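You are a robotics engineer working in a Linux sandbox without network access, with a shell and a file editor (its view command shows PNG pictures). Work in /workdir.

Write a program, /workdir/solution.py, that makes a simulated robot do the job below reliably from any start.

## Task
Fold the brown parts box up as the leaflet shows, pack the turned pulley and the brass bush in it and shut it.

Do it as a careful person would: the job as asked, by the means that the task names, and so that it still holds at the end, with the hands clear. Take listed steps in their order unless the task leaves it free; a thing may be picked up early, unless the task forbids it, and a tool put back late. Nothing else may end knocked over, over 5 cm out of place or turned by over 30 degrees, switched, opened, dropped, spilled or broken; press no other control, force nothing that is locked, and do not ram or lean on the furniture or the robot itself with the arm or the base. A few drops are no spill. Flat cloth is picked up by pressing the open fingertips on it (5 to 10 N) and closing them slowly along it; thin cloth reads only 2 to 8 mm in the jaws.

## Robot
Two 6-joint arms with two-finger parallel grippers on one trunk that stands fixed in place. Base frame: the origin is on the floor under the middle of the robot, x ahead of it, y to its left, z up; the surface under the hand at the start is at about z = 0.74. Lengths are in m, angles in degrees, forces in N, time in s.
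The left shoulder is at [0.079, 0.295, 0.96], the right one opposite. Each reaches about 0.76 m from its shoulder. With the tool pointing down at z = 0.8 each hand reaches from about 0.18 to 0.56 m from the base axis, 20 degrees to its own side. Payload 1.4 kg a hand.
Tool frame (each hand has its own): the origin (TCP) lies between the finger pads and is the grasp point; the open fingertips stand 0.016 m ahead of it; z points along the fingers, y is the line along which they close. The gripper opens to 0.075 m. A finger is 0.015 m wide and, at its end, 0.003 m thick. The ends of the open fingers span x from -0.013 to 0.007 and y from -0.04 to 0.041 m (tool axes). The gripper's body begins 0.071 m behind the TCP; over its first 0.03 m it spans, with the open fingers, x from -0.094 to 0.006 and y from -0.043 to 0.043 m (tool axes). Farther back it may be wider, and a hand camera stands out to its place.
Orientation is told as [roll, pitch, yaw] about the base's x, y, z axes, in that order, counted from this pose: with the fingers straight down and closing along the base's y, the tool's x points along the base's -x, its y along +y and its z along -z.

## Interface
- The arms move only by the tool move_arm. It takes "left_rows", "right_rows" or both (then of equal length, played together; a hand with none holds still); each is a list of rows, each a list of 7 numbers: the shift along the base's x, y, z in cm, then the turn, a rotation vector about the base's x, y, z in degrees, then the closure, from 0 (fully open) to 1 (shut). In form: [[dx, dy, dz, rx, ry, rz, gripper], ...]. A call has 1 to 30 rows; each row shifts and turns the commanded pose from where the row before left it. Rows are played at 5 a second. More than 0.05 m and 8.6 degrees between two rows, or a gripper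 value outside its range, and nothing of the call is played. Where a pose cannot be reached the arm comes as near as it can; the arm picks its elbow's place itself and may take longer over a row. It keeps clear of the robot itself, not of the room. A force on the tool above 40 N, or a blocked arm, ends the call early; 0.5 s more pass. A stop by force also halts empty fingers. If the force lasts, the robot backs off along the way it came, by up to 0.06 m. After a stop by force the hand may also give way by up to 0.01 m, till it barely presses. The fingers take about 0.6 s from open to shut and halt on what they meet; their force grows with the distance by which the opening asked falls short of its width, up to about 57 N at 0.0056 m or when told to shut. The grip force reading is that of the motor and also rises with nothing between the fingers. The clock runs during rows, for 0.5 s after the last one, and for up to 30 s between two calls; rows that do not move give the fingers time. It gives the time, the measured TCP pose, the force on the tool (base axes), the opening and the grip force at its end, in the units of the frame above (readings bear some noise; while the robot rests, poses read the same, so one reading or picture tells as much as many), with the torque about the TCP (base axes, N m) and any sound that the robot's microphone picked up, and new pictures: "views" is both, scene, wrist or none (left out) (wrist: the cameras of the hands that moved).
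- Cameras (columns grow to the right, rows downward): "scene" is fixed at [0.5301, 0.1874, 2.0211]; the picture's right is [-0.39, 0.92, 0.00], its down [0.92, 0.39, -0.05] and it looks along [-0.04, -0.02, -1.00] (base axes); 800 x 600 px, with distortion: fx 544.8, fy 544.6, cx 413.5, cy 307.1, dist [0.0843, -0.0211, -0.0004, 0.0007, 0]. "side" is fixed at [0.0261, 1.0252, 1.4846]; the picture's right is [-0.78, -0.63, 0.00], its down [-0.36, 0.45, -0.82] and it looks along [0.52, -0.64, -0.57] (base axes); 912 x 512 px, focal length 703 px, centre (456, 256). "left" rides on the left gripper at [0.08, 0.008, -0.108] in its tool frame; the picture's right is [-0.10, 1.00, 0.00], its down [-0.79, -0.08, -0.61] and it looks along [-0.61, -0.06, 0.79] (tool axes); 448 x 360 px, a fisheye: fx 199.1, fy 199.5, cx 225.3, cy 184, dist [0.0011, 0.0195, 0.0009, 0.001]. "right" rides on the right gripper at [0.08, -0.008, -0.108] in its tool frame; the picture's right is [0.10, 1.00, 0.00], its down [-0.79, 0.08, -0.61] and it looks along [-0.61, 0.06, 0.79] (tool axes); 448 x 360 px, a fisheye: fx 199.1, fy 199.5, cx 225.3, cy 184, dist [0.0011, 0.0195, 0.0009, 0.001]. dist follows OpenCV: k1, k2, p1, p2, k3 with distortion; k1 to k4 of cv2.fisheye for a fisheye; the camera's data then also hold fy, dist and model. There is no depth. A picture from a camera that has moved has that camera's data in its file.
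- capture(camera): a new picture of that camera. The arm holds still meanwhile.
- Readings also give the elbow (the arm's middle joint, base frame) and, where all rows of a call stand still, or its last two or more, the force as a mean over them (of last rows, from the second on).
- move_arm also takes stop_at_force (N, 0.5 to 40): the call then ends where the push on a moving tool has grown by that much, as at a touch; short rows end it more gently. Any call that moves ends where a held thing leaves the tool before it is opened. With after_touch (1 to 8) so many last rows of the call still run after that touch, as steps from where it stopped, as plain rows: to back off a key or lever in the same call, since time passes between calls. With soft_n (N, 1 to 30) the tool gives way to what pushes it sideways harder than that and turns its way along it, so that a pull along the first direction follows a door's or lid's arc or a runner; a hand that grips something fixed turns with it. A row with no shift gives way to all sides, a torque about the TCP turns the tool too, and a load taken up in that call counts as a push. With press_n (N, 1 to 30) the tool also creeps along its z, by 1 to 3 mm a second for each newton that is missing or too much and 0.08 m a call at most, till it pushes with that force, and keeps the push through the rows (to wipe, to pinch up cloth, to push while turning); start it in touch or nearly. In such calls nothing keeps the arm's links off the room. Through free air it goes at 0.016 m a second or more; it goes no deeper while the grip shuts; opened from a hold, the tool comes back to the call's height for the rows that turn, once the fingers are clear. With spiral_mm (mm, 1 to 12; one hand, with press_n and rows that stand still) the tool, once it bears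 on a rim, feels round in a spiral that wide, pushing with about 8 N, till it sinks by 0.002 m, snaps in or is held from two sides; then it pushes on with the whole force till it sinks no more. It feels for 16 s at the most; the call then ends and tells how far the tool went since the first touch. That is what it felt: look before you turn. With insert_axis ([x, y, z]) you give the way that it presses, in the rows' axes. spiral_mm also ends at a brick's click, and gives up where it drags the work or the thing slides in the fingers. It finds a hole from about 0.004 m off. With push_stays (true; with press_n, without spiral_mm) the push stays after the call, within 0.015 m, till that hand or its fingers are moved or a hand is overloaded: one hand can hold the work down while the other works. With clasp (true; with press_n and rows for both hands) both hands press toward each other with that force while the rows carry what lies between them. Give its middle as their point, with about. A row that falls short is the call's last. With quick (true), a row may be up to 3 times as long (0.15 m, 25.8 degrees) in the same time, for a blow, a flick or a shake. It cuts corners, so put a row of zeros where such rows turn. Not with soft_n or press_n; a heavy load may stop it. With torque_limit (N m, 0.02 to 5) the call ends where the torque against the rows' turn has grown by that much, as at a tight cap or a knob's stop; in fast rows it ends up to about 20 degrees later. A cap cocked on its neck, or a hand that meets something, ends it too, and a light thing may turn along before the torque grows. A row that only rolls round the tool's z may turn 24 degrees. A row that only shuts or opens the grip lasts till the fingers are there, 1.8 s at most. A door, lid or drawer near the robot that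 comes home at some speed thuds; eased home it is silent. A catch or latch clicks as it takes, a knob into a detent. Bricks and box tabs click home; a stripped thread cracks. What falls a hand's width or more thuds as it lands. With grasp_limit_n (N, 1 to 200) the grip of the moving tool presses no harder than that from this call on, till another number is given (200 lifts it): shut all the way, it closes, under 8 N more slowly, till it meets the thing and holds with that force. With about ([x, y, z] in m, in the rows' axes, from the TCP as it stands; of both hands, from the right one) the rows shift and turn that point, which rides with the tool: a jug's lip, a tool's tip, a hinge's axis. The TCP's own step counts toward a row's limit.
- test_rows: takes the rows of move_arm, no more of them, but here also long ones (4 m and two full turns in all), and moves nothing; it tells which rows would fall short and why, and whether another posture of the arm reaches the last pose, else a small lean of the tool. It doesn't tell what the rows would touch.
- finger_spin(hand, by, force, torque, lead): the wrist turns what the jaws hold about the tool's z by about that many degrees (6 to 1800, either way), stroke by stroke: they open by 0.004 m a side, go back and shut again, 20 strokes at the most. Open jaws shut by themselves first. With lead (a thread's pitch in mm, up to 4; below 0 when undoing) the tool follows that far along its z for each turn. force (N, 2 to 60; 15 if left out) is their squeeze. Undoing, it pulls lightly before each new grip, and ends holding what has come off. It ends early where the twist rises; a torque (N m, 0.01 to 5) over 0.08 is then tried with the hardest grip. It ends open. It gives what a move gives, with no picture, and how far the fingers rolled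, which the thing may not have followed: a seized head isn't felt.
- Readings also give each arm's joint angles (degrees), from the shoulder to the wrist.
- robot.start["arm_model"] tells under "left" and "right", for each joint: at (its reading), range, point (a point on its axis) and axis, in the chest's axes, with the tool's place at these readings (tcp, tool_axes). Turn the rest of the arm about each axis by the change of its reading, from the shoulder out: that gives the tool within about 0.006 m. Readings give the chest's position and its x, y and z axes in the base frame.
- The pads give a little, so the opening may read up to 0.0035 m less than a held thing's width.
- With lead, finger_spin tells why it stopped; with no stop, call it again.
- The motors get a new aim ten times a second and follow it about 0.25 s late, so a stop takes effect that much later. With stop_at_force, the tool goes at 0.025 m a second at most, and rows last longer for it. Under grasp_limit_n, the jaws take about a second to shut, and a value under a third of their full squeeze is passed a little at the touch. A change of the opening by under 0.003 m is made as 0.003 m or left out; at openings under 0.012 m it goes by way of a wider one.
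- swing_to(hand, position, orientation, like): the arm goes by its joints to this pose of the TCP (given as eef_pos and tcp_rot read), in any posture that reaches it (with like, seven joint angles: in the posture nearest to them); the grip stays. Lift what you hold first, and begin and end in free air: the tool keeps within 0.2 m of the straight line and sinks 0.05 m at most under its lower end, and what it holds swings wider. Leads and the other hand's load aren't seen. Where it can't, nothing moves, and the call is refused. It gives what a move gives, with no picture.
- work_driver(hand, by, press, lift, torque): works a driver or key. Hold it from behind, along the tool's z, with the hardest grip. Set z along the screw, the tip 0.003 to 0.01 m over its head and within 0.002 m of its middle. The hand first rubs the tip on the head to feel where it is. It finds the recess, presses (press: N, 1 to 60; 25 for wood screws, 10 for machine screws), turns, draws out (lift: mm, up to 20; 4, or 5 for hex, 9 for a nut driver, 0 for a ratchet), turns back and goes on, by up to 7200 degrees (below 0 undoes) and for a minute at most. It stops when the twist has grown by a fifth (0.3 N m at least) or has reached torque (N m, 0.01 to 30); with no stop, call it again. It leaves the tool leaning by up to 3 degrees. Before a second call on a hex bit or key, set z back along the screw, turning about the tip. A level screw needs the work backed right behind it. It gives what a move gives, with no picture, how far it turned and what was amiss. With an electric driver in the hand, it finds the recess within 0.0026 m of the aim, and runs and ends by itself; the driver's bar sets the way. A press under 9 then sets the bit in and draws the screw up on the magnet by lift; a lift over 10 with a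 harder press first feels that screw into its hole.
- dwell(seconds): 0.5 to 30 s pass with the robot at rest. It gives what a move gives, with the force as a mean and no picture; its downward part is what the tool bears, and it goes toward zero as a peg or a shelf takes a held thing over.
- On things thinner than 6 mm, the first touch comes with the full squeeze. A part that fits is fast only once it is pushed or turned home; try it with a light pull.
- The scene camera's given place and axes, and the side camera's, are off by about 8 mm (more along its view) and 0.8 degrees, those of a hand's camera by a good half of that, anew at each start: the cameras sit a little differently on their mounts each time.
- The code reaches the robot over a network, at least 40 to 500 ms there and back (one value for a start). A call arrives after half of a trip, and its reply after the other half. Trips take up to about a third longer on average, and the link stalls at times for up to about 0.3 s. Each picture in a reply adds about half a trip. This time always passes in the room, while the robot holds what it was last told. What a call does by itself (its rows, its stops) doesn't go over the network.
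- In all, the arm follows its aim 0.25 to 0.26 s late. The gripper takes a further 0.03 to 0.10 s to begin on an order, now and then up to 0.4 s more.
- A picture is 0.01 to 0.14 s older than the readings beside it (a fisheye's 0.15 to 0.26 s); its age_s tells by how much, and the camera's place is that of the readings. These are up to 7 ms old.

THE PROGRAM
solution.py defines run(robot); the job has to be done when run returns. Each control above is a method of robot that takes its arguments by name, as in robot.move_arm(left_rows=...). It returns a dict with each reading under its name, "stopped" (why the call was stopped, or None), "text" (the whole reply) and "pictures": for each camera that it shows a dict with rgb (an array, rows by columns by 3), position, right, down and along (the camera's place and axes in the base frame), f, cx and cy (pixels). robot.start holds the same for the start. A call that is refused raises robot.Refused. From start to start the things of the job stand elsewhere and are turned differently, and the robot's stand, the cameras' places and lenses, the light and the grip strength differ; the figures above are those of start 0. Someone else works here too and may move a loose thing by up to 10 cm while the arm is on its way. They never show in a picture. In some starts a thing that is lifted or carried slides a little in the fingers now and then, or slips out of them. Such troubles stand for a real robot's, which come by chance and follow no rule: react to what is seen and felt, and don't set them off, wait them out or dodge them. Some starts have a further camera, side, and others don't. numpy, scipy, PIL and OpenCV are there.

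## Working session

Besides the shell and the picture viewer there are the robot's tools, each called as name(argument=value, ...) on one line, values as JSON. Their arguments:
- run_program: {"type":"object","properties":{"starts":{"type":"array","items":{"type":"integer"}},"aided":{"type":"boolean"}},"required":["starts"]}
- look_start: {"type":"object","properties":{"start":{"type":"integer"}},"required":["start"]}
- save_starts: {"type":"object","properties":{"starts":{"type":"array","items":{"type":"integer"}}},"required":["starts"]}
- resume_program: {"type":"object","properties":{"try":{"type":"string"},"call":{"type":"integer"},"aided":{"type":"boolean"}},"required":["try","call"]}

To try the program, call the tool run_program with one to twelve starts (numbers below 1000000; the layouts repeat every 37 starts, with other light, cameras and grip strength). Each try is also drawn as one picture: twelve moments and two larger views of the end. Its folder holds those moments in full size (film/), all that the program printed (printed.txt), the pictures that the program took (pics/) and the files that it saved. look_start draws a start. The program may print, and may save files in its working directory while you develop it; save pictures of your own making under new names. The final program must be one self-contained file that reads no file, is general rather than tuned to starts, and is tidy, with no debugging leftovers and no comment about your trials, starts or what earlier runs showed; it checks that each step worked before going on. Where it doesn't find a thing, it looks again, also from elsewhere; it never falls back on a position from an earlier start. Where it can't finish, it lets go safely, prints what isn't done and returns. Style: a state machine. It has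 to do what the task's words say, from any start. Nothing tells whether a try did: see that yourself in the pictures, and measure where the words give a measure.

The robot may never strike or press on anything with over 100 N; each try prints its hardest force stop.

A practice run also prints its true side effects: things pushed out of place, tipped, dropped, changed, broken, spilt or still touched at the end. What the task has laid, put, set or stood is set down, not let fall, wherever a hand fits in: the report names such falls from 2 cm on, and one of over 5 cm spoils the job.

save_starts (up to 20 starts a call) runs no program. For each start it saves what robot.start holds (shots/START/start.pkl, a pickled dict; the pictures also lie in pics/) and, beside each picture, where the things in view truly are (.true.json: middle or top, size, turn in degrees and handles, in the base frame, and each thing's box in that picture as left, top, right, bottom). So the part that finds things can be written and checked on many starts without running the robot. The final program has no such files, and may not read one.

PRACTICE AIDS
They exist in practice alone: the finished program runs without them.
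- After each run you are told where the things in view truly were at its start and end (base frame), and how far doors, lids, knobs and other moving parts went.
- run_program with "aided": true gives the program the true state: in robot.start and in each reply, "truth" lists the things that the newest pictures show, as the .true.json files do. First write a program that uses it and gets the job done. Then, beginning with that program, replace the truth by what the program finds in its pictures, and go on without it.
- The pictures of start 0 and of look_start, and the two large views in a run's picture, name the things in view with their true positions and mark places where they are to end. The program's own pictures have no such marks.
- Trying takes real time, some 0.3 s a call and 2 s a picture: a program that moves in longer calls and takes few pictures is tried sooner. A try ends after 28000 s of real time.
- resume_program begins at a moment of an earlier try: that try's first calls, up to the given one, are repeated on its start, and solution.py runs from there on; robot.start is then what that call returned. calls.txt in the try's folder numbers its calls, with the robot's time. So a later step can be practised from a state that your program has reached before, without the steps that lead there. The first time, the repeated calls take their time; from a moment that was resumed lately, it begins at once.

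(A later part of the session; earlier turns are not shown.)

```bash
cd /workdir; cat src/j_job.py
```

```text
# ---------------------------------------------------------------- the job

class Job(Hands):
    """A state machine: each state does one step, checks it and names the next state. After a setback the hands
    back off and the state begins again from what is seen."""

    TRIES = 6
    AFTER_SETBACK = dict.fromkeys(('shut', 'press', 'reopen'), 'check_lid')
    GOALS = {'survey': 'the box is not folded, the parts are not packed and the box is not shut',
             'pack': 'the parts are not both packed and the box is not shut',
             'check_lid': 'the box is not shut'}
    # Postures over the blank: x, y, z, tilt, spin and lean.
    CALIBRATION = ((0, 0, 130, 0, 0, 0), (-40, 40, 90, -15, 50, 15), (-40, -40, 70, 20, 70, -15),
                   (30, 0, 60, 25, -20, 25), (0, 50, 60, -10, -70, -25), (-60, -40, 60, 15, -50, 0),
                   (0, 0, 60, 30, 0, -25))

    def __init__(self, robot):
        super().__init__(robot)
        self.views = [View(robot.start['pictures'][hand], self.arms[hand]) for hand in HANDS]
        self.tries, self.undone = Counter(), self.GOALS['survey']

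    def run(self, state='survey'):
        while state != 'done':
            self.undone = self.GOALS.get(state, self.undone)
            self.tries[state] += 1
            if self.tries[state] > self.TRIES:
                print(f'Stopped at the step "{state}": {self.undone}.')
                return
            try:
                state = self.enter(state)
            except (Setback, self.rig.robot.Refused) as setback:
                print(f'{state}: {setback}')
                self.back_off()
                if isinstance(setback, NoWay) and self.station and self.tries[state] > 1:
                    self.planner.shun(self.station, self.box.place)
                state = self.AFTER_SETBACK.get(state, state)
        print('The box is folded, packed and shut.')

    def enter(self, state):
        return getattr(self, state)()

    def back_off(self):
        """Lets go of everything and takes the hands out of the way."""
        for hand, arm in self.arms.items():
            if self.rig.carrying and hand == 'right' and arm.opening > 20:
                with suppress(Setback):
                    pose = arm.measured()
                    self.rig.move(hand, [raised(pose, 4 - pose.at[2], opening=0, step=5)], stop_at_force=8)
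        self.rig.carrying = False
        for hand, arm in self.arms.items():
            with suppress(Setback):
                pose = arm.measured()
                opening = pose.opening + 14 if arm.aim.opening < pose.opening - .8 else pose.opening
                self.rig.move(hand, [pose._replace(opening=min(opening, FULL_OPENING))], rest=3, grasp_limit_n=200)
        low = [hand for hand, arm in self.arms.items() if arm.aimed().at[2] < 160]
        for step, waiting in (self.withdraw, low), (self.rig.resync, list(HANDS)), (self.park, list(HANDS)):
            for hand in HANDS * 2:
                if hand in waiting:
                    with suppress(Setback):
                        step(hand)
                        waiting.remove(hand)

    # -------- getting ready

    def survey(self):
        """Looks at the table from high up and finds the flat blank."""
        def lookout(arm, heading, radius):
            return outward(arm, vec(*arm.root[:2], 290) + about_z(heading)[:, 0] * radius, 16, opening=0)

        for hand, arm in self.arms.items():
            self.rig.move(hand, [lookout(arm, azimuth(arm, arm.aimed().at), 260)])
        for heading, radius in (20, 200), (-35, 220):
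            for side, (hand, arm) in zip((1, -1), self.arms.items()):
                self.rig.fly(hand, lookout(arm, side * heading, radius), 3)
                self.views.append(self.view(hand))
        for self.box.place in self.box.search(self.views + [View(self.rig.picture('scene'))]):
            if sum(self.box.locate(view.refresh(), calibrate=True) for view in self.views[::-1]) >= 2:
                self.room.draw([view.refresh() for view in self.views], self.box.place)
                return 'calibrate'
        self.box.place = None
        raise Setback('the flat blank is nowhere to be seen')

    def study_blank(self, rounds):
        """Looks at the flat blank in many postures, from which the arms' errors follow."""
        for hand in HANDS:
            side = 1 if hand == 'left' else -1
            self.park(other(hand))
            for x, y, z, tilt, spin, lean in rounds:
                at = vec(*self.box.place[:2]) + (x, side * (y + 30), z)
                with suppress(NoWay):
                    self.fly(hand, self.viewpoint(hand, at, (tilt, tilt + 12), side * spin, side * lean), 3)
                    self.views.append(self.view(hand))
                    self.box.locate(self.views[-1], calibrate=True)
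            if self.box.lessons[hand] < 3:
                raise Setback(f'the {hand} camera does not see the blank well')

    def calibrate(self):
        self.study_blank(self.CALIBRATION[:4])
        self.room.draw([view.refresh() for view in self.views], self.box.place)
        self.planner = Planner(self.rig, self.room)
        return 'clear'

    def clear(self):
        """Finds the parts and sets them down where the folding won't sweep them away."""
        views = [view for view in self.views[::-1] if view.arm.hand == 'right']
        for part in PARTS:
            seen = (self.spot_part(view, part, vec(400, -120), 280) for view in views)
            if part.name not in self.parts and (at := next((at for at in seen if at is not None), None)) is not None:
                self.parts[part.name] = at
        area = self.planner.work_area(self.box.place)
        for part in PARTS:
            at = self.parts[part.name] if part.name in self.parts else self.find(part)
            if area.query(at)[0] < 60 or self.planner.reach('right', at, PACKING_TILT) < 10:
                self.put_aside(part, area)
        return 'place'

    def place(self):
        self.park('right')
        self.look('left')
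        self.bring_to('sides')
        self.study_blank(self.CALIBRATION[1:])
        return 'sides'

    # -------- the leaflet's steps

    def sides(self):
        for hand, fold in SIDES.items():
            if self.box.angles[fold.name] < 81:
                self.bring_to('sides')
                if self.fold_over(hand, fold) < 81:
                    raise Setback(f'the {fold.name} does not stand')
                self.box.angles.update({f'{hand} {end} ear': -20 for end in END_NAME.values()})
        return 'ears'

    def ears(self):
        for ear in EARS:
            name = ear_name(*ear)
            if self.box.angles[name] < EAR_IN:
                self.bring_to(name)
                if self.turn_ear(*ear) < EAR_IN - 15:
                    raise Setback(f'the {name} has sprung back')
        self.park(*HANDS)
        return 'front_wall'

    def front_angles(self):
        """The angles of the front wall, and of the inner wall against it."""
        wall, top, inner = (self.box.angles[name] for name in ROLLED)
        return wall, top + inner

    def look_at_front(self):
        guesses = [dict(zip(ROLLED, (wall, min(bend, 45), max(bend - 45, 0))))
                   for wall in range(0, 90, 10) for bend in range(0, 130, 15)]
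        self.look('right', guesses + [ROLLED], vec(-70, -110, 150))
        return self.front_angles()

    def front_wall(self):
        """Lifts the front wall and the inner wall off the table, so that the jaws get round them."""
        self.bring_to('front')
        self.park('right')
        self.hold('left', INNER_WALL.holder, INNER_WALL.holding)
        if self.front_angles()[1] < 25:
            self.approach('right', INNER_WALL.beyond(10, 0))
            self.poke('right', INNER_WALL, INNER_WALL.end, INNER_WALL.thrust, 4)
            self.box.angles['wall top'] = 41
            if self.look_at_front()[1] < 25:
                raise Setback('the inner wall is still flat')
        wall = self.front_angles()[0]
        if wall < 35:
            fold = FRONT_WALL
            self.fly('right', self.above('right', in_world(self.box.place, FRONT_START), 88))
            self.go('right', FRONT_START, rest=1)
            if wall < 10:
                self.go('right', *CURL, rest=1)
                self.rig.wait(5)
            self.go('right', fold.beyond(25, 15, fold.lean, step=10), fold.beyond(15, 2, fold.lean), rest=1)
            self.go('right', fold.beyond(0, 2, fold.lean),
                    *(fold.push(angle, 14) for angle in np.linspace(14, fold.end, 10)), rest=1)
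            self.rig.wait(8)
            self.go('right', fold.push(70, 14, 0), fold.push(55, 14, 0), fold.push(45, 14, 0, 15),
                    fold.beyond(30, 45, fold.lean))
            self.box.angles['front wall'] = springs_back_to(86)
            if self.look_at_front()[0] < 35:
                raise Setback('the front wall does not stay up')
        self.withdraw('left')
        return 'roll'

    def roll(self):
        """Rolls the inner wall over the ears and presses its tabs into their slots."""
        if self.tries['roll'] > 1 and self.look_at_front()[0] < 35:
            return 'front_wall'
        self.bring_to('front')
        self.hold('left', ROLL_HOLDER)
        if self.box.angles['front wall'] < 80:
            self.roll_inner_wall()
        else:
            self.approach('right', OVER_THE_ROLL, 80)
            self.go('right', OVER_THE_ROLL, astride(9, 36), rest=1)
        for _ in range(5):
            if 'click' not in self.rig.heard:
                self.seat_tabs()
        self.go('right', astride(90, 24)._replace(step=15))
        self.let_go('left')
        if self.look_at_front()[0] < 80 or 'click' not in self.rig.heard:
            raise Setback('the tabs have not clicked home')
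        self.box.angles.update(ROLLED)
        return 'wings'

    def roll_inner_wall(self):
        """The inner wall first rides on the ears and drags them in. Eased off, it lets them spring back."""
        def follows(poses):
            for pose in poses:
                self.go('right', pose)
            return self.tip('right')[2] < poses[-1].at[2] + 15

        entry, self.rig.heard = roll(35, 20, 30, 55, load=0), ''
        self.fly('right', in_world(self.box.place, shifted(entry, 0, -20, 70)))
        self.go('right', entry._replace(step=15), rest=1)
        if not (follows(ROLL_UP) and any(follows(ROLL_OVER) for _ in range(3)) and follows(ROLL_DOWN)):
            raise Setback('the inner wall has jammed on the ears')
        self.go('right', astride(28, 28, 3), astride(20, 33, 2), astride(9, 36), rest=1)
        self.box.angles.update(ROLLED)

    def seat_tabs(self):
        """A hard pinch drags the tabs to their slots; a light one lets the rear pad take the inner wall down."""
        for opening in 30, 26, 22, 18, 14, 8, 0:
            self.go('right', astride(9, opening), rest=3)
        if self.arms['right'].opening < 4 and 'click' not in self.rig.heard:
            raise Setback('the jaws have missed the rolled wall')
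        self.press_down((8, 18))
        self.go('right', astride(22, 24), rest=1)
        self.go('right', astride(22, 0), rest=5, grasp_limit_n=10)
        self.press_down((5, 10, 14, 18, 22) if self.arms['right'].opening < 12 else ())

    def press_down(self, forces):
        """Pushes the pinched wall down till both tabs click, and opens the jaws."""
        for force in forces:
            if self.rig.heard.count('click') < 2 and self.tip('right')[2] > 6:
                self.go('right', astride(self.tip('right')[2] - 2, 0, force=-force * Z), rest=2)
        height = self.tip('right')[2]
        self.go('right', astride(height, 0), rest=1)
        self.go('right', astride(height, 24), rest=2, grasp_limit_n=200)

    def wings(self):
        """The lid's wings and flap are creased while the lid still lies on the table, which backs them."""
        for hand, fold in WINGS.items():
            if self.box.angles[fold.name] < 86:
                self.bring_to('wings')
                if self.fold_over(hand, fold) < 86:
                    raise Setback(f'the {fold.name} does not stand')
        return 'flap'

    def flap(self):
        self.bring_to('lid')
        if self.fold_over('left', FLAP) < 40:
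            raise Setback('the flap does not stand')
        return 'back_wall'

    def look_at_lid(self):
        """The angles of the back wall and the lid."""
        guesses = [{**guess, 'flap': flap} for guess in between({'back wall': (0, 96), 'lid': (0, 96)}, 8)
                   for flap in (28, 52, 88)]
        self.look('left', guesses, vec(-120, 80, 200))
        return self.box.angles['back wall'], self.box.angles['lid']

    def hold_wall_top(self):
        """Holds the box down by its front wall, which leaves the lid room to come over."""
        self.park('left')
        for shift in 0, -4:
            self.hold('right', shifted(TOP_HOLDER, 0, shift, 0), vec(0, 6, -22), 60)
            if self.tip('right')[1] < TOP_HOLDER.at[1] + shift + 5:
                return
            self.withdraw('right')
        raise Setback('the right hand slips off the front wall')

    def lift_lid(self):
        """Lifts the lid and the back wall by the flap, till they stay high enough to be pushed from behind."""
        wall, lid, flap = (self.box.angles[name] for name in ('back wall', 'lid', 'flap'))
        self.approach('left', flap_pinch(wall, flap, 30, 50, lid), 50)
        self.go('left', flap_pinch(wall, flap, 30, 50, lid), flap_pinch(wall, flap, 30, 0, lid))
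        self.pinch_card('left', flap_pinch(wall, flap, 0, 0, lid))
        lifts = [flap_pinch(max(angle, wall + lid / 2), flap, 0) for angle in (10, 20, 26, 35, 43, 50, 55, 60)]
        lifts = [pose for pose in lifts if self.reaches('left', pose)]
        self.go('left', *lifts, rest=1)
        self.rig.wait(6)
        self.go('left', *lifts[:1:-1])
        self.go('left', flap_pinch(26, flap, 30))
        self.go('left', flap_pinch(26, flap, 30, 50))
        self.box.angles.update({'back wall': 18, 'lid': 0})

    def raise_back_wall(self):
        """Pushes the lid from behind till the back wall stands."""
        if self.box.angles['back wall'] < 25:
            self.lift_lid()
        wall, lid = self.box.angles['back wall'], max(0, self.box.angles['lid'])
        entry = lid_push(wall - 8, lid, gap=5)
        self.fly('left', in_world(self.box.place, shifted(entry, 0, 60, max(0, 80 - entry.at[2]))))
        self.go('left', shifted(entry, 0, 55, 0), entry, rest=1)
        self.go('left', *(lid_push(angle, lid, .7) for angle in sweep(wall, WALL_UP, 10)), rest=1)
        return lid

    def back_wall(self):
        if self.tries['back_wall'] > 1:
            self.look_at_lid()
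        self.bring_to('lid')
        self.hold_wall_top()
        lid = self.raise_back_wall()
        self.rig.wait(6)
        self.go('left', *(lid_push(angle, lid) for angle in (80, 70, 60, 50)), lid_push(45, lid, gap=25))
        self.box.angles['back wall'] = 42
        self.withdraw('left')
        self.let_go('right')
        if self.look_at_lid()[0] < 30:
            raise Setback('the back wall does not stay up')
        return 'pack'

    def pack(self):
        """Sets the parts down in the box. One that has slipped into it is taken up again if the fingers fit."""
        self.box.foreign = .2
        for part in PARTS:
            if part.name not in self.packed:
                self.bring_to('lid')
                self.park('left')
                self.look('right')
                at = self.find(part)
                if not self.inside(at) and self.planner.reach('right', at, PACKING_TILT) < 5:
                    self.put_aside(part, cKDTree(self.box.points() * (1, 1, 0)))
                if not self.inside(at) or self.grip_in_box(part):
                    tilt, start = self.pick(part, (PACKING_TILT, 5, 22))
                    slot = -part.slot if any(taken @ part.slot > 0 for taken in self.packed.values()) else part.slot
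                    self.set_down(part, start, in_world(self.box.place, part_in_box(part, slot, tilt)), 80)
                    if not self.inside(self.find(part)):
                        raise Setback(f'the {part.name} is not in the box')
                self.packed[part.name] = self.in_box(self.parts.pop(part.name))
        return 'check_lid'

    def check_lid(self):
        """Sees how far the lid is shut and names what is left to do."""
        self.park('right')
        wall, lid = self.look_at_lid()
        if wall + lid < 170:
            return 'press' if wall + lid > 140 else 'reopen' if lid > 20 else 'shut'
        self.park('left')
        return 'done'

    def shut(self):
        """The left hand brings the lid over and then backs the box; the right one tucks the flap in."""
        self.bring_to('lid')
        self.hold_wall_top()
        lid = self.raise_back_wall()
        self.box.angles.update({'back wall': 60, 'lid': 45})
        if self.tries['shut'] > 1:  # a lid that has been creased before gives way, unless it is pushed near its hinge
            self.go('left', *(lid_push(WALL_UP, lid, 1.5, lower=lower) for lower in (0, 80)), rest=1)
            self.rig.wait(8)
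            self.go('left', *(lid_push(WALL_UP, angle, 1.5, lower=lower) for angle, lower in ((20, 78), (28, 40))))
            lid = 34
        self.go('left', *(lid_push(WALL_UP, angle, 1.5) for angle in np.linspace(lid, 46, 6)), rest=1)
        self.go('left', lid_push(WALL_UP, 38, .5), rest=1)
        if self.tip('left')[2] > lid_push(WALL_UP, 38).at[2] + 5:
            raise Setback('the wings have caught on the ears')
        self.go('right', TOP_HOLDER, shifted(TOP_HOLDER, 0, -4, 5), OFF_THE_TOP)
        self.go('left', *(lid_push(90, angle, 1.5) for angle in (48, 55, 60)), rest=3)
        self.box.angles.update({'back wall': 88, 'lid': 58})
        before = self.box.place
        self.glance('right', between({'lid': (48, 68), 'flap': (24, 64)}))
        if distance(self.box.place, before) > 25:
            raise Setback('the box has slid away')
        flap = self.box.angles['flap']
        self.go('right', BEFORE_TUCK, Tuck(55, flap).front_only(38, 58, 20),
                Tuck(55, flap).front_only(38, 58), Tuck(55, max(68, flap + 8)).front_only(38, 58), rest=1)
        self.go('left', lid_push(90, 60, gap=20), lid_push(90, 60)._replace(at=vec(0, 100, 125)),
                BACKSTOP._replace(at=vec(0, 100, 70)), BACKSTOP._replace(at=vec(0, 85, 14), step=20))
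        stop = self.come_down('left', in_world(self.box.place, BACKSTOP), 9)
        self.rig.move('left', [raised(stop, 7), stop._replace(step=4), stop._replace(force=-15 * Z)], rest=1)
        self.tuck()
        self.go('left', BACKSTOP._replace(at=vec(0, 88, 2)), BACKSTOP._replace(at=vec(0, 135, 50)))
        self.rig.wait(8)
        self.withdraw('right')
        self.box.angles.update({'back wall': 89, 'lid': 91, 'flap': 88})
        return 'check_lid'

    def tuck(self):
        """Bends the flap under, lowers the lid till the flap is behind the front wall, and pushes it home."""
        correction = np.zeros(3)
        bending = [Tuck(lid, flap).front_only(lean, opening) for lid, flap, lean, opening in (
            (54, 72, 36, 58), (53, 80, 32, 54), (52, 90, 28, 50), (52, 100, 25, 46), (53, 110, 24, 42))]
        lowering = [[Tuck(*angles).both() for angles in stage]
                    for stage in ([(55, 116)], [(59, 116), (63, 116)], [(66, 115), (70, 112)])]
        entering = [[Tuck(72, 108).both()]]
        entering += [[Tuck(lid, 90).rear_only(lean, opening, vec(0, *force))] for lid, lean, opening, force in (
            (73, 28, 41, (2, -2)), (75, 22, 43, (1, -3)), (77, 16, 46, (0, -3)), (79, 10, 48, (0, -3)))]
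        for number, stage in enumerate([bending, *lowering, *entering]):
            self.go('right', *(pose._replace(at=pose.at + correction) for pose in stage), rest=1)
            lag = stage[-1].at - self.tip('right')
            if number <= len(lowering):
                correction += np.clip(lag * (0, .5, .5), -3, 3)
        if lag[2] < -6:
            raise Setback('the flap has not gone in')
        self.go('right', *(Tuck(lid, 90).rear_only(lean, opening, -force * Z) for lid, lean, opening, force in (
            (84, 4, 43, 3), (90, 0, 42, 4), (90, 0, 42, 7))), rest=2)

    def press(self):
        """Presses down a lid whose flap is in."""
        self.park('left')
        self.hold('right', ON_THE_LID, -7 * Z)
        self.rig.wait(8)
        self.withdraw('right')
        return 'check_lid'

    def reopen(self):
        """A lid that has been down is too slack for tucking. Laid flat again, it gets its spring back."""
        self.bring_to('lid')
        self.park('left')
        self.approach('right', LAYING_BACK[0], 60)
        self.go('right', *LAYING_BACK, rest=1)
        self.rig.wait(10)
        self.box.angles.update({'back wall': 7, 'lid': 7})
        self.let_go('right')
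        if sum(self.look_at_lid()) > 35:
            raise Setback('the lid does not lie flat')
        self.fold_over('left', FLAP)
        return 'check_lid'


def run(robot):
    Job(robot).run()
```

```bash
cd /workdir; cat src/h_hands.py
```

```text
# ---------------------------------------------------------------- looking and handling

class Hands:
    """What the robot can do at the box and with the parts."""

    def __init__(self, robot):
        self.room = Room()
        self.rig = Rig(robot, self.room)
        self.arms = self.rig.arms
        self.box = Tracker(self.arms)
        self.planner = self.station = None
        self.parts, self.packed, self.near_misses, self.futile = {}, {}, Counter(), []

    def go(self, hand, *poses, **options):
        self.rig.move(hand, [in_world(self.box.place, pose) for pose in poses], **options)

    def in_box(self, at):
        return (at - vec(*self.box.place[:2])) @ about_z(self.box.place[2])

    def reaches(self, hand, pose):
        return self.rig.margin_of(hand, in_world(self.box.place, pose)) > -4

    def tip(self, hand, point=TIP):
        return self.in_box(self.arms[hand].measured(point).at)

    def view(self, hand):
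        return View(self.rig.picture(hand), self.arms[hand], View.AHEAD[self.room.on_table(View.AHEAD) > 10])

    def fly(self, hand, pose, rest=0):
        self.mind_the_box()
        self.rig.fly(hand, pose, rest)

    def park(self, *hands):
        self.mind_the_box()
        for hand in hands:
            self.rig.park(hand)

    def mind_the_box(self):
        if self.box.place is not None:
            self.rig.clutter = np.vstack([self.box.points(), *(at + 20 * Z for at in self.parts.values())])

    def viewpoint(self, hand, at, tilts=(0, 15, 30), spin=0, lean=0):
        """The pose nearest to a world point that the hand can take."""
        arm = self.arms[hand]
        for near in sorted(at + grid(span(160, 32), span(224, 32), [0]), key=lambda near: norm(near - at)):
            for tilt in tilts:
                pose = outward(arm, near, tilt, spin, lean, 0)
                if self.rig.margin_of(hand, pose) > 15 and self.rig.apart(hand, pose) > 30:
                    return pose
        raise NoWay(f'the {hand} hand has no room to look')

    def look(self, hand, guesses=({},), at=vec(0, 30, 150)):
        """Finds the box from above a point of it, else from other places, else anywhere on the table."""
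        views = []
        for shift in (0, 0, 0), (-60, 0, 50), (0, 0, 110):
            target = placed(self.box.place, [at])[0] + shift
            target = np.maximum(target, (0, -np.inf, self.box.points()[:, 2].max() + 50))
            self.fly(hand, self.viewpoint(hand, target), 3)
            views.append(self.view(hand))
            if self.box.locate(views[-1], guesses):
                return
        last = self.box.place
        for self.box.place in self.box.search(views + [View(self.rig.picture('scene'))]):
            if any(self.box.locate(view, guesses) for view in views):
                return
        self.box.place = last
        raise Setback('the box does not show as expected')

    def above(self, hand, pose, height):
        """A world pose raised by a height, or by less where the arm's reach ends."""
        heights = np.linspace(height, .6 * height, 5)
        return raised(pose, max(heights, key=lambda z: min(self.rig.margin_of(hand, raised(pose, z)), 8)))

    def glance(self, hand, guesses):
        """Finds the box from where a hand is. A picture that surprises gives way to a second one."""
        place, angles = self.box.place, dict(self.box.angles)
        if self.box.locate(self.view(hand), guesses) and distance(self.box.place, place) < 12:
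            return True
        self.box.place, self.box.angles = place, angles
        self.rig.wait(1)
        return self.box.locate(self.view(hand), guesses)

    def approach(self, hand, pose, height=100, guesses=({},)):
        """Goes above a pose at the box and makes sure that the box is still in its place, unless it is being held."""
        before = self.box.place
        pose = self.above(hand, in_world(before, pose), height)
        self.fly(hand, pose, 3)
        if not self.glance(hand, guesses) and self.tip(other(hand))[2] > WALL_TOP + 10:
            self.look(hand)
            self.fly(hand, pose)
        if distance(self.box.place, before) > 25:
            raise Setback('the box has been moved')

    def hold(self, hand, pose, force=-18 * Z, height=100, guesses=({},)):
        self.approach(hand, pose, height, guesses)
        aim = self.come_down(hand, in_world(self.box.place, pose._replace(force=force)), 12)
        self.rig.move(hand, [raised(aim, 0, step=5), aim], rest=1)
        if norm((self.tip(hand) - pose.at) * (.5, .5, 1)) > 14:
            raise Setback(f'the {hand} hand has no hold on the box')

    def come_down(self, hand, pose, height):
        """Stops above a world pose, and gives the pose to aim at in order to arrive there."""
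        above = raised(pose, height, step=12)
        self.rig.move(hand, [above], rest=1)
        return shifted(pose, *np.clip(above.at - self.arms[hand].measured(pose.point).at, -5, 5) * (1, 1, 0))

    def withdraw(self, hand, length=70):
        """Takes the force off and draws the fingers back the way they point, or up if there is no room for that."""
        pose = self.arms[hand].aimed()
        ends = (pose._replace(at=pose.at + length * way, step=15) for way in (-pose.turn[:, 2], Z))
        self.rig.move(hand, [pose, max(ends, key=lambda end: min(self.rig.margin_of(hand, end), -8))])

    def let_go(self, hand):
        self.withdraw(hand)
        self.park(hand)

    # -------- moving the box

    def push_blank(self, goal):
        before = self.box.place
        (hand, tilt, spin), way, after = self.planner.push(before, goal, list(self.parts.values()), self.futile)
        poses = [outward(self.arms[hand], at, tilt, spin, opening=0)._replace(force=-2.5 * Z, step=10) for at in way]
        self.park(other(hand))
        self.fly(hand, self.above(hand, poses[0], 100), 3)
        if self.box.locate(self.view(hand), calibrate=True) and distance(self.box.place, before) > 12:
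            return
        self.futile.append(way[0])
        self.rig.move(hand, [raised(poses[0], 25, step=15), raised(poses[0], 0, step=5), *poses], rest=1)
        course = (way[-1] - way[-2]) / norm(way[-1] - way[-2])
        lag = np.clip((way[-1] - self.arms[hand].measured().at) @ course, 0, 25)
        if self.rig.margin_of(hand, farther := shifted(poses[-1], *lag * course)) > 5 < lag:
            self.rig.move(hand, [farther], rest=1)
        back = shifted(poses[-1], *-8 * course)
        self.rig.move(hand, [raised(back, 0), self.above(hand, back, 50)])
        self.box.place, self.box.anchor = after, None
        self.look(hand)
        if distance(self.box.place, before) > .4 * distance(after, before):
            self.futile.clear()

    def carry_box(self, goal):
        hand, sx, flip, places = self.planner.carry(self.box.place, goal, self.box.angles)
        self.park(other(hand))
        self.approach(hand, wall_pinch(sx, flip, 40), 80)
        self.go(hand, wall_pinch(sx, flip, 40))
        self.pinch_card(hand, wall_pinch(sx, flip))
        self.rig.move(hand, [in_world(place, wall_pinch(sx, flip, lift=1)) for place in places[1:]], rest=2)
        self.box.place = places[-1]
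        self.go(hand, wall_pinch(sx, flip, 25))
        self.rig.move(hand, [self.above(hand, in_world(self.box.place, wall_pinch(sx, flip, 25)), 60)])
        self.look(hand)

    def pinch_card(self, hand, pose):
        self.go(hand, pose, rest=3)
        if not 1 < self.arms[hand].opening < 4.5:
            raise Setback(f'the {hand} hand has missed the card')

    def bring_to(self, station):
        """Pushes the flat blank, or carries the box by a side, to where both hands can do a stage's work."""
        self.station = None
        for _ in range(14):
            if self.planner.suits(station, self.box.place, self.near_misses[station]):
                self.station = station
                return
            self.near_misses[station] += distance(self.box.place, self.planner.places[station]) < 70
            walled = all(self.box.angles[fold.name] > 70 for fold in SIDES.values())
            (self.carry_box if walled else self.push_blank)(self.planner.places[station])
        raise Setback('the box does not get to its place')

    # -------- folding

    def poke(self, hand, fold, top, push, grow=0):
        """Lifts a flat panel by its cut edge till the crease keeps it a little off the table."""
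        self.go(hand, fold.beyond(11, 12, step=20), fold.beyond(7, 0), fold.beyond(7, 0, force=-3 * Z),
                fold.beyond(0, 0, force=-3 * Z - 2 * fold.out), fold.beyond(0, 0, force=-4 * Z - push * fold.out))
        lead = reached = 0
        for goal in top / 2, top * .8, *[top] * 5:
            poses = [fold.poke(angle, np.interp(angle, [33, 48], [push, 7]), min(1.5, angle / 15) + lead, grow)
                     for angle in sweep(reached, goal, 4)[1:]]
            self.go(hand, *poses, rest=1)
            at = self.tip(hand, poses[-1].point)
            radius, angle = fold.polar(at)
            if radius < fold.length - 15:
                self.go(hand, fold.pose(at + 2 * Z, fold.POKE_LEAN), fold.beyond(25, at[2] + 2, step=12))
                return False
            if angle > top - 2:
                break
            lead, reached = lead + .08 * (goal - angle), goal
        self.rig.wait(4)
        self.go(hand, fold.poke(top, 3, 0, grow), fold.poke(.75 * top, 2, 0, grow), fold.poke(.5 * top, 1, 0, grow),
                fold.beyond(25, .7 * fold.length * sin(top), step=12))
        return angle > top - 10

    def fold_over(self, hand, fold):
        """Folds a panel from where it is far enough over to spring back to its place, and looks at the result."""
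        start = self.box.angles[fold.name]
        self.park(hand)
        self.hold(other(hand), fold.holder, fold.holding)
        loose, self.box.angles = self.box.angles, {**self.box.angles, 'back wall': 0, 'lid': 0}
        if start < 25:
            self.approach(hand, fold.beyond(10, 0))
            any(self.poke(hand, fold, 33, fold.thrust + more) for more in (0, 2, 4))
            self.go(hand, fold.beyond(9, 7, fold.lean, step=10), fold.beyond(7, 0, fold.lean, -3 * Z), rest=1)
            start, error = 9, Z * np.clip(self.tip(hand, fold.push(0).point)[2] - .3, -3, 3)
            entry = [fold.beyond(6, 1, fold.lean), fold.push(start, load=0)]
        else:
            entry, error = [fold.push(start, load=0, gap=15)], 0
            self.approach(hand, entry[0], 60)
        angles = np.r_[np.arange(start, 40, 6), np.arange(max(start, 40), fold.end, 8), fold.end]
        poses = entry + [fold.push(angle, start) for angle in angles]
        self.go(hand, *(pose._replace(at=pose.at + error) for pose in poses), rest=1)
        self.rig.wait(8)
        self.go(hand, *(fold.push(angle, load=0) for angle in np.linspace(fold.end, .6 * fold.end - 14, 6)))
        self.box.angles = {**loose, fold.name: springs_back_to(fold.end)}
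        self.withdraw(hand)
        self.withdraw(other(hand))
        watcher = other(hand) if fold.end > 120 else hand
        self.park(other(watcher))
        self.look(watcher, between({fold.name: (0, 112)}), fold.hinge - 70 * fold.out + 150 * Z)
        return self.box.angles[fold.name]

    def turn_ear(self, sx, sy):
        """Turns an ear past its place, with a new pinch where the wrist's range ends, and looks at the result."""
        hand, name, holder = SIDE_NAME[sx], ear_name(sx, sy), ear_holder(sx, sy)
        guesses = between({name: (-40, 104)}, 8)
        self.park(hand)
        self.hold(other(hand), holder, -8 * Z, guesses=guesses)
        while (start := self.box.angles[name]) < EAR_IN:
            angles = sweep(start, 148 if sy > 0 else 140, 4)
            counts = {flip: np.cumprod([self.reaches(hand, ear_pinch(sx, sy, angle, flip)) for angle in angles]).sum()
                      for flip in (1, -1)}
            flip = max(counts, key=counts.get)
            end = angles[max(counts[flip] - 1, 0)]
            rest = springs_back_to(end)
            if rest < max(start, 0) + 5:
                raise NoWay(f'the {hand} hand cannot turn the {name}')
            self.approach(hand, ear_pinch(sx, sy, start, flip, 45), 75)
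            self.go(hand, ear_pinch(sx, sy, start, flip, 45))
            self.go(other(hand), holder._replace(force=-18 * Z))
            self.pinch_card(hand, ear_pinch(sx, sy, start, flip))
            self.go(hand, *(ear_pinch(sx, sy, angle, flip) for angle in sweep(start, end, 7)), rest=1)
            self.rig.wait(8)
            self.box.angles[name] = rest
            self.go(hand, *(ear_pinch(sx, sy, angle, flip) for angle in sweep(end, rest, 7)),
                    ear_pinch(sx, sy, rest, flip, side=92))
            self.go(hand, ear_pinch(sx, sy, rest, flip, 25, side=90))
            self.go(other(hand), holder)
            self.go(hand, ear_pinch(sx, sy, rest, flip, 25, 50, side=90))
        self.withdraw(other(hand))
        self.park(hand)
        self.approach(other(hand), holder, guesses=guesses)
        return self.box.angles[name]

    # -------- the parts

    def spot_part(self, view, part, middle, reach):
        """The part's place if it shows clearly in this view."""
        def allowed(points):
            return (self.room.on_table(points) > 5) & (self.room.from_leaflet(points) > 30)

        at, clarity = find_part(view, part, middle, reach, allowed)
        return at if clarity > .37 else None

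    def find(self, part):
        """Looks for a part where it was last seen, then over the table's right half and the box."""
        spots = [self.parts[part.name]] if part.name in self.parts else []
        self.park('left')
        for at in spots + [vec(350, -250), vec(520, -200), vec(400, 0), vec(280, -100)]:
            self.fly('right', self.viewpoint('right', at + Z * max(150, self.box.points()[:, 2].max() + 40)), 3)
            found = self.spot_part(self.view('right'), part, at, 170)
            if found is not None:
                self.parts[part.name] = found
                return found
        self.parts.pop(part.name, None)
        raise Setback(f'the {part.name} is nowhere to be seen')

    def inside(self, at):
        return bool(np.all(abs(self.in_box(at)[:2]) < (75, 45)))

    def grip_in_box(self, part):
        """The pose, if there is one, in which the fingers fit between a part, the walls and the other part."""
        at, opening = self.in_box(self.parts[part.name]), part.flange + 10
        for heading, room in (0, 54 - abs(at[1] - 2)), (90, 88 - abs(at[0])):
            pose = part_in_box(part, at, heading=heading)._replace(opening=opening)
            tips = at + np.outer((-.5, .5), pose.turn[:, 1] * opening)
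            if room > opening / 2 + 17 and all(norm(tips - taken).min() > 36 for taken in self.packed.values()):
                return in_world(self.box.place, pose)
        return None

    def other_things(self, part):
        return np.vstack([self.box.points(), *(at for name, at in self.parts.items() if name != part.name)])

    def grip_for(self, part, tilts):
        """The first tilt with which the open fingers reach a part, and the pose that is clearest of other things."""
        at, others = self.parts[part.name], self.other_things(part)
        heading = azimuth(self.arms['right'], at)
        if self.inside(at) and (pose := self.grip_in_box(part)):
            return PACKING_TILT, pose
        at = at + X * np.clip(TRUNK_FRONT + 35 - at[0], 0, 6)
        for tilt in tilts if at[0] - part.flange / 2 > TRUNK_FRONT else ():
            poses = [round_part(at, part.grip, heading + spin, tilt) for spin in (0, 25, -25, 50, -50, 80, -80)]
            poses = [pose for pose in poses if min(self.rig.margin_of('right', raised(pose, z)) for z in (0, 60)) > 5]
            if poses:
                return tilt, max(poses, key=lambda pose: min(45, *(
                    norm(others - pose.at - y * pose.turn[:, 1]).min() for y in (-42, 42))))
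        return None, None

    def close_on(self, hand, part, pose, squeeze):
        self.rig.move(hand, [pose], rest=1)
        self.rig.move(hand, [pose._replace(opening=0)], rest=4, grasp_limit_n=20)
        self.rig.move(hand, [pose._replace(opening=0)], rest=1, grasp_limit_n=squeeze)
        if abs(self.arms[hand].opening - part.width) > 5 and abs(self.arms[hand].opening - part.flange) > 3:
            raise Setback(f'the fingers have missed the {part.name}')

    def fetch_plan(self, part):
        """The hand and the poses that take a part to a free place nearby which is well in the right hand's reach."""
        def way(heading, tilt):
            grip = round_part(at, 8, heading, tilt)
            return [*(shifted(grip, *-back * grip.turn[:, 2]) for back in (70, 35)), grip,
                    round_part(goal, 8, heading, tilt), round_part(goal, 60, heading, .7 * tilt)]

        def margin(plan):
            return min(self.rig.margin_of(plan[0], pose) for pose in plan[1])

        at = self.parts[part.name]
        goals = at + 80 * about_z(np.arange(0, 360, 15))[..., 0]
        merits = (self.planner.reach('right', goals, PACKING_TILT), cKDTree(self.other_things(part)).query(goals)[0],
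                  self.room.on_table(goals))
        goal = goals[np.argmax(np.minimum(merits, 50).sum(0))]
        ways = [way(heading, tilt) for heading in range(-90, 91, 15) for tilt in (-34, -20, 5, 25, 42)]
        plan = max(product(HANDS, ways), key=margin)
        if margin(plan) < -8:
            raise Setback(f'the {part.name} is out of reach')
        return plan

    def fetch(self, part):
        """Draws a part out that lies too far off for the right hand, or under the trunk's edge."""
        hand, (entry, _, grip, end, above) = self.fetch_plan(part)
        self.park(other(hand))
        self.fly(hand, entry)
        self.close_on(hand, part, grip, 20)
        self.rig.move(hand, [raised(grip, 6, opening=0), raised(end, 6, opening=0), end._replace(opening=0)], rest=1)
        self.rig.move(hand, [end], rest=2, grasp_limit_n=200)
        self.rig.move(hand, [above])
        self.parts[part.name] = end.at * (1, 1, 0)

    def pick(self, part, tilts):
        for _ in range(5):
            self.find(part)
            tilt, pose = self.grip_for(part, tilts)
            if pose is None:
                self.fetch(part)
                continue
            self.fly('right', raised(pose, 60), 3)
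            found = self.spot_part(self.view('right'), part, pose.at, 130)
            if found is not None and norm(found - self.parts[part.name]) < 9:
                break
        else:
            raise Setback(f'the {part.name} does not stay in its place')
        pose = self.come_down('right', pose, 20)
        self.close_on('right', part, pose, 200)
        self.rig.carrying = True
        del self.parts[part.name]
        return tilt, pose._replace(opening=0)

    def set_down(self, part, start, end, height):
        """Carries the held part from one world pose to another at a height, and lets it go there."""
        arm = self.arms['right']
        self.rig.move('right', [raised(start, height, step=15)])
        self.rig.move('right', [raised(end, height + start.at[2] - end.at[2], step=25)], rest=1)
        if arm.opening < part.width - 8:
            raise Setback(f'the {part.name} has slipped out of the fingers')
        end = self.come_down('right', end, 15)
        self.rig.move('right', [end._replace(force=-1.5 * Z, step=4)], rest=1)
        self.rig.carrying = False
        opening = arm.opening + 12
        self.rig.move('right', [end._replace(opening=opening)], rest=2)
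        self.rig.move('right', [raised(end, height, opening=opening, step=15)])
        self.parts[part.name] = end.at * (1, 1, 0)

    def put_aside(self, part, area):
        tilt, start = self.pick(part, (PACKING_TILT, 5, 25, -10, 35, -20, -28, 42, 48))
        spot = self.planner.spot(area, start.at, tilt, self.parts.values())
        self.set_down(part, start, outward(self.arms['right'], spot + part.grip * Z, tilt, opening=0), 30)
```

```bash
cd /workdir; cat w/gl2; ls runs | tail -30; w/gl2 128_start3871 1,60p | cut -c1-200
```

```text
#!/bin/bash
cut -c1-170 /workdir/runs/$1/out.txt | sed -n "${2:-1,\$}p" | awk '/ go /{g=$0; getline; if ($0 !~ /TRUE/) {print g; print; next}; sub(/^ *[0-9]+ +[0-9.]+ +TRUE +/,""); print g " |" $0; next} {print}' | cut -c1-5,13-190 | grep -v "held thing"
123_start3811
123_start3817
123_start3820
123_start3832
123_start3834
123_start3836
123_start3838
123_start3839
123_start3844
123_start3845
123_start3846
123_start3847
124_start3846
125_start3846
126_start3846
127_start3846
128_start3848
128_start3849
128_start3850
128_start3853
128_start3857
128_start3859
128_start3861
128_start3871
128_start3877
128_start3880
128_start3883
128_start3884
129_start3877
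130_start3877sed: -e expression #1, char 6: extra characters after command
```

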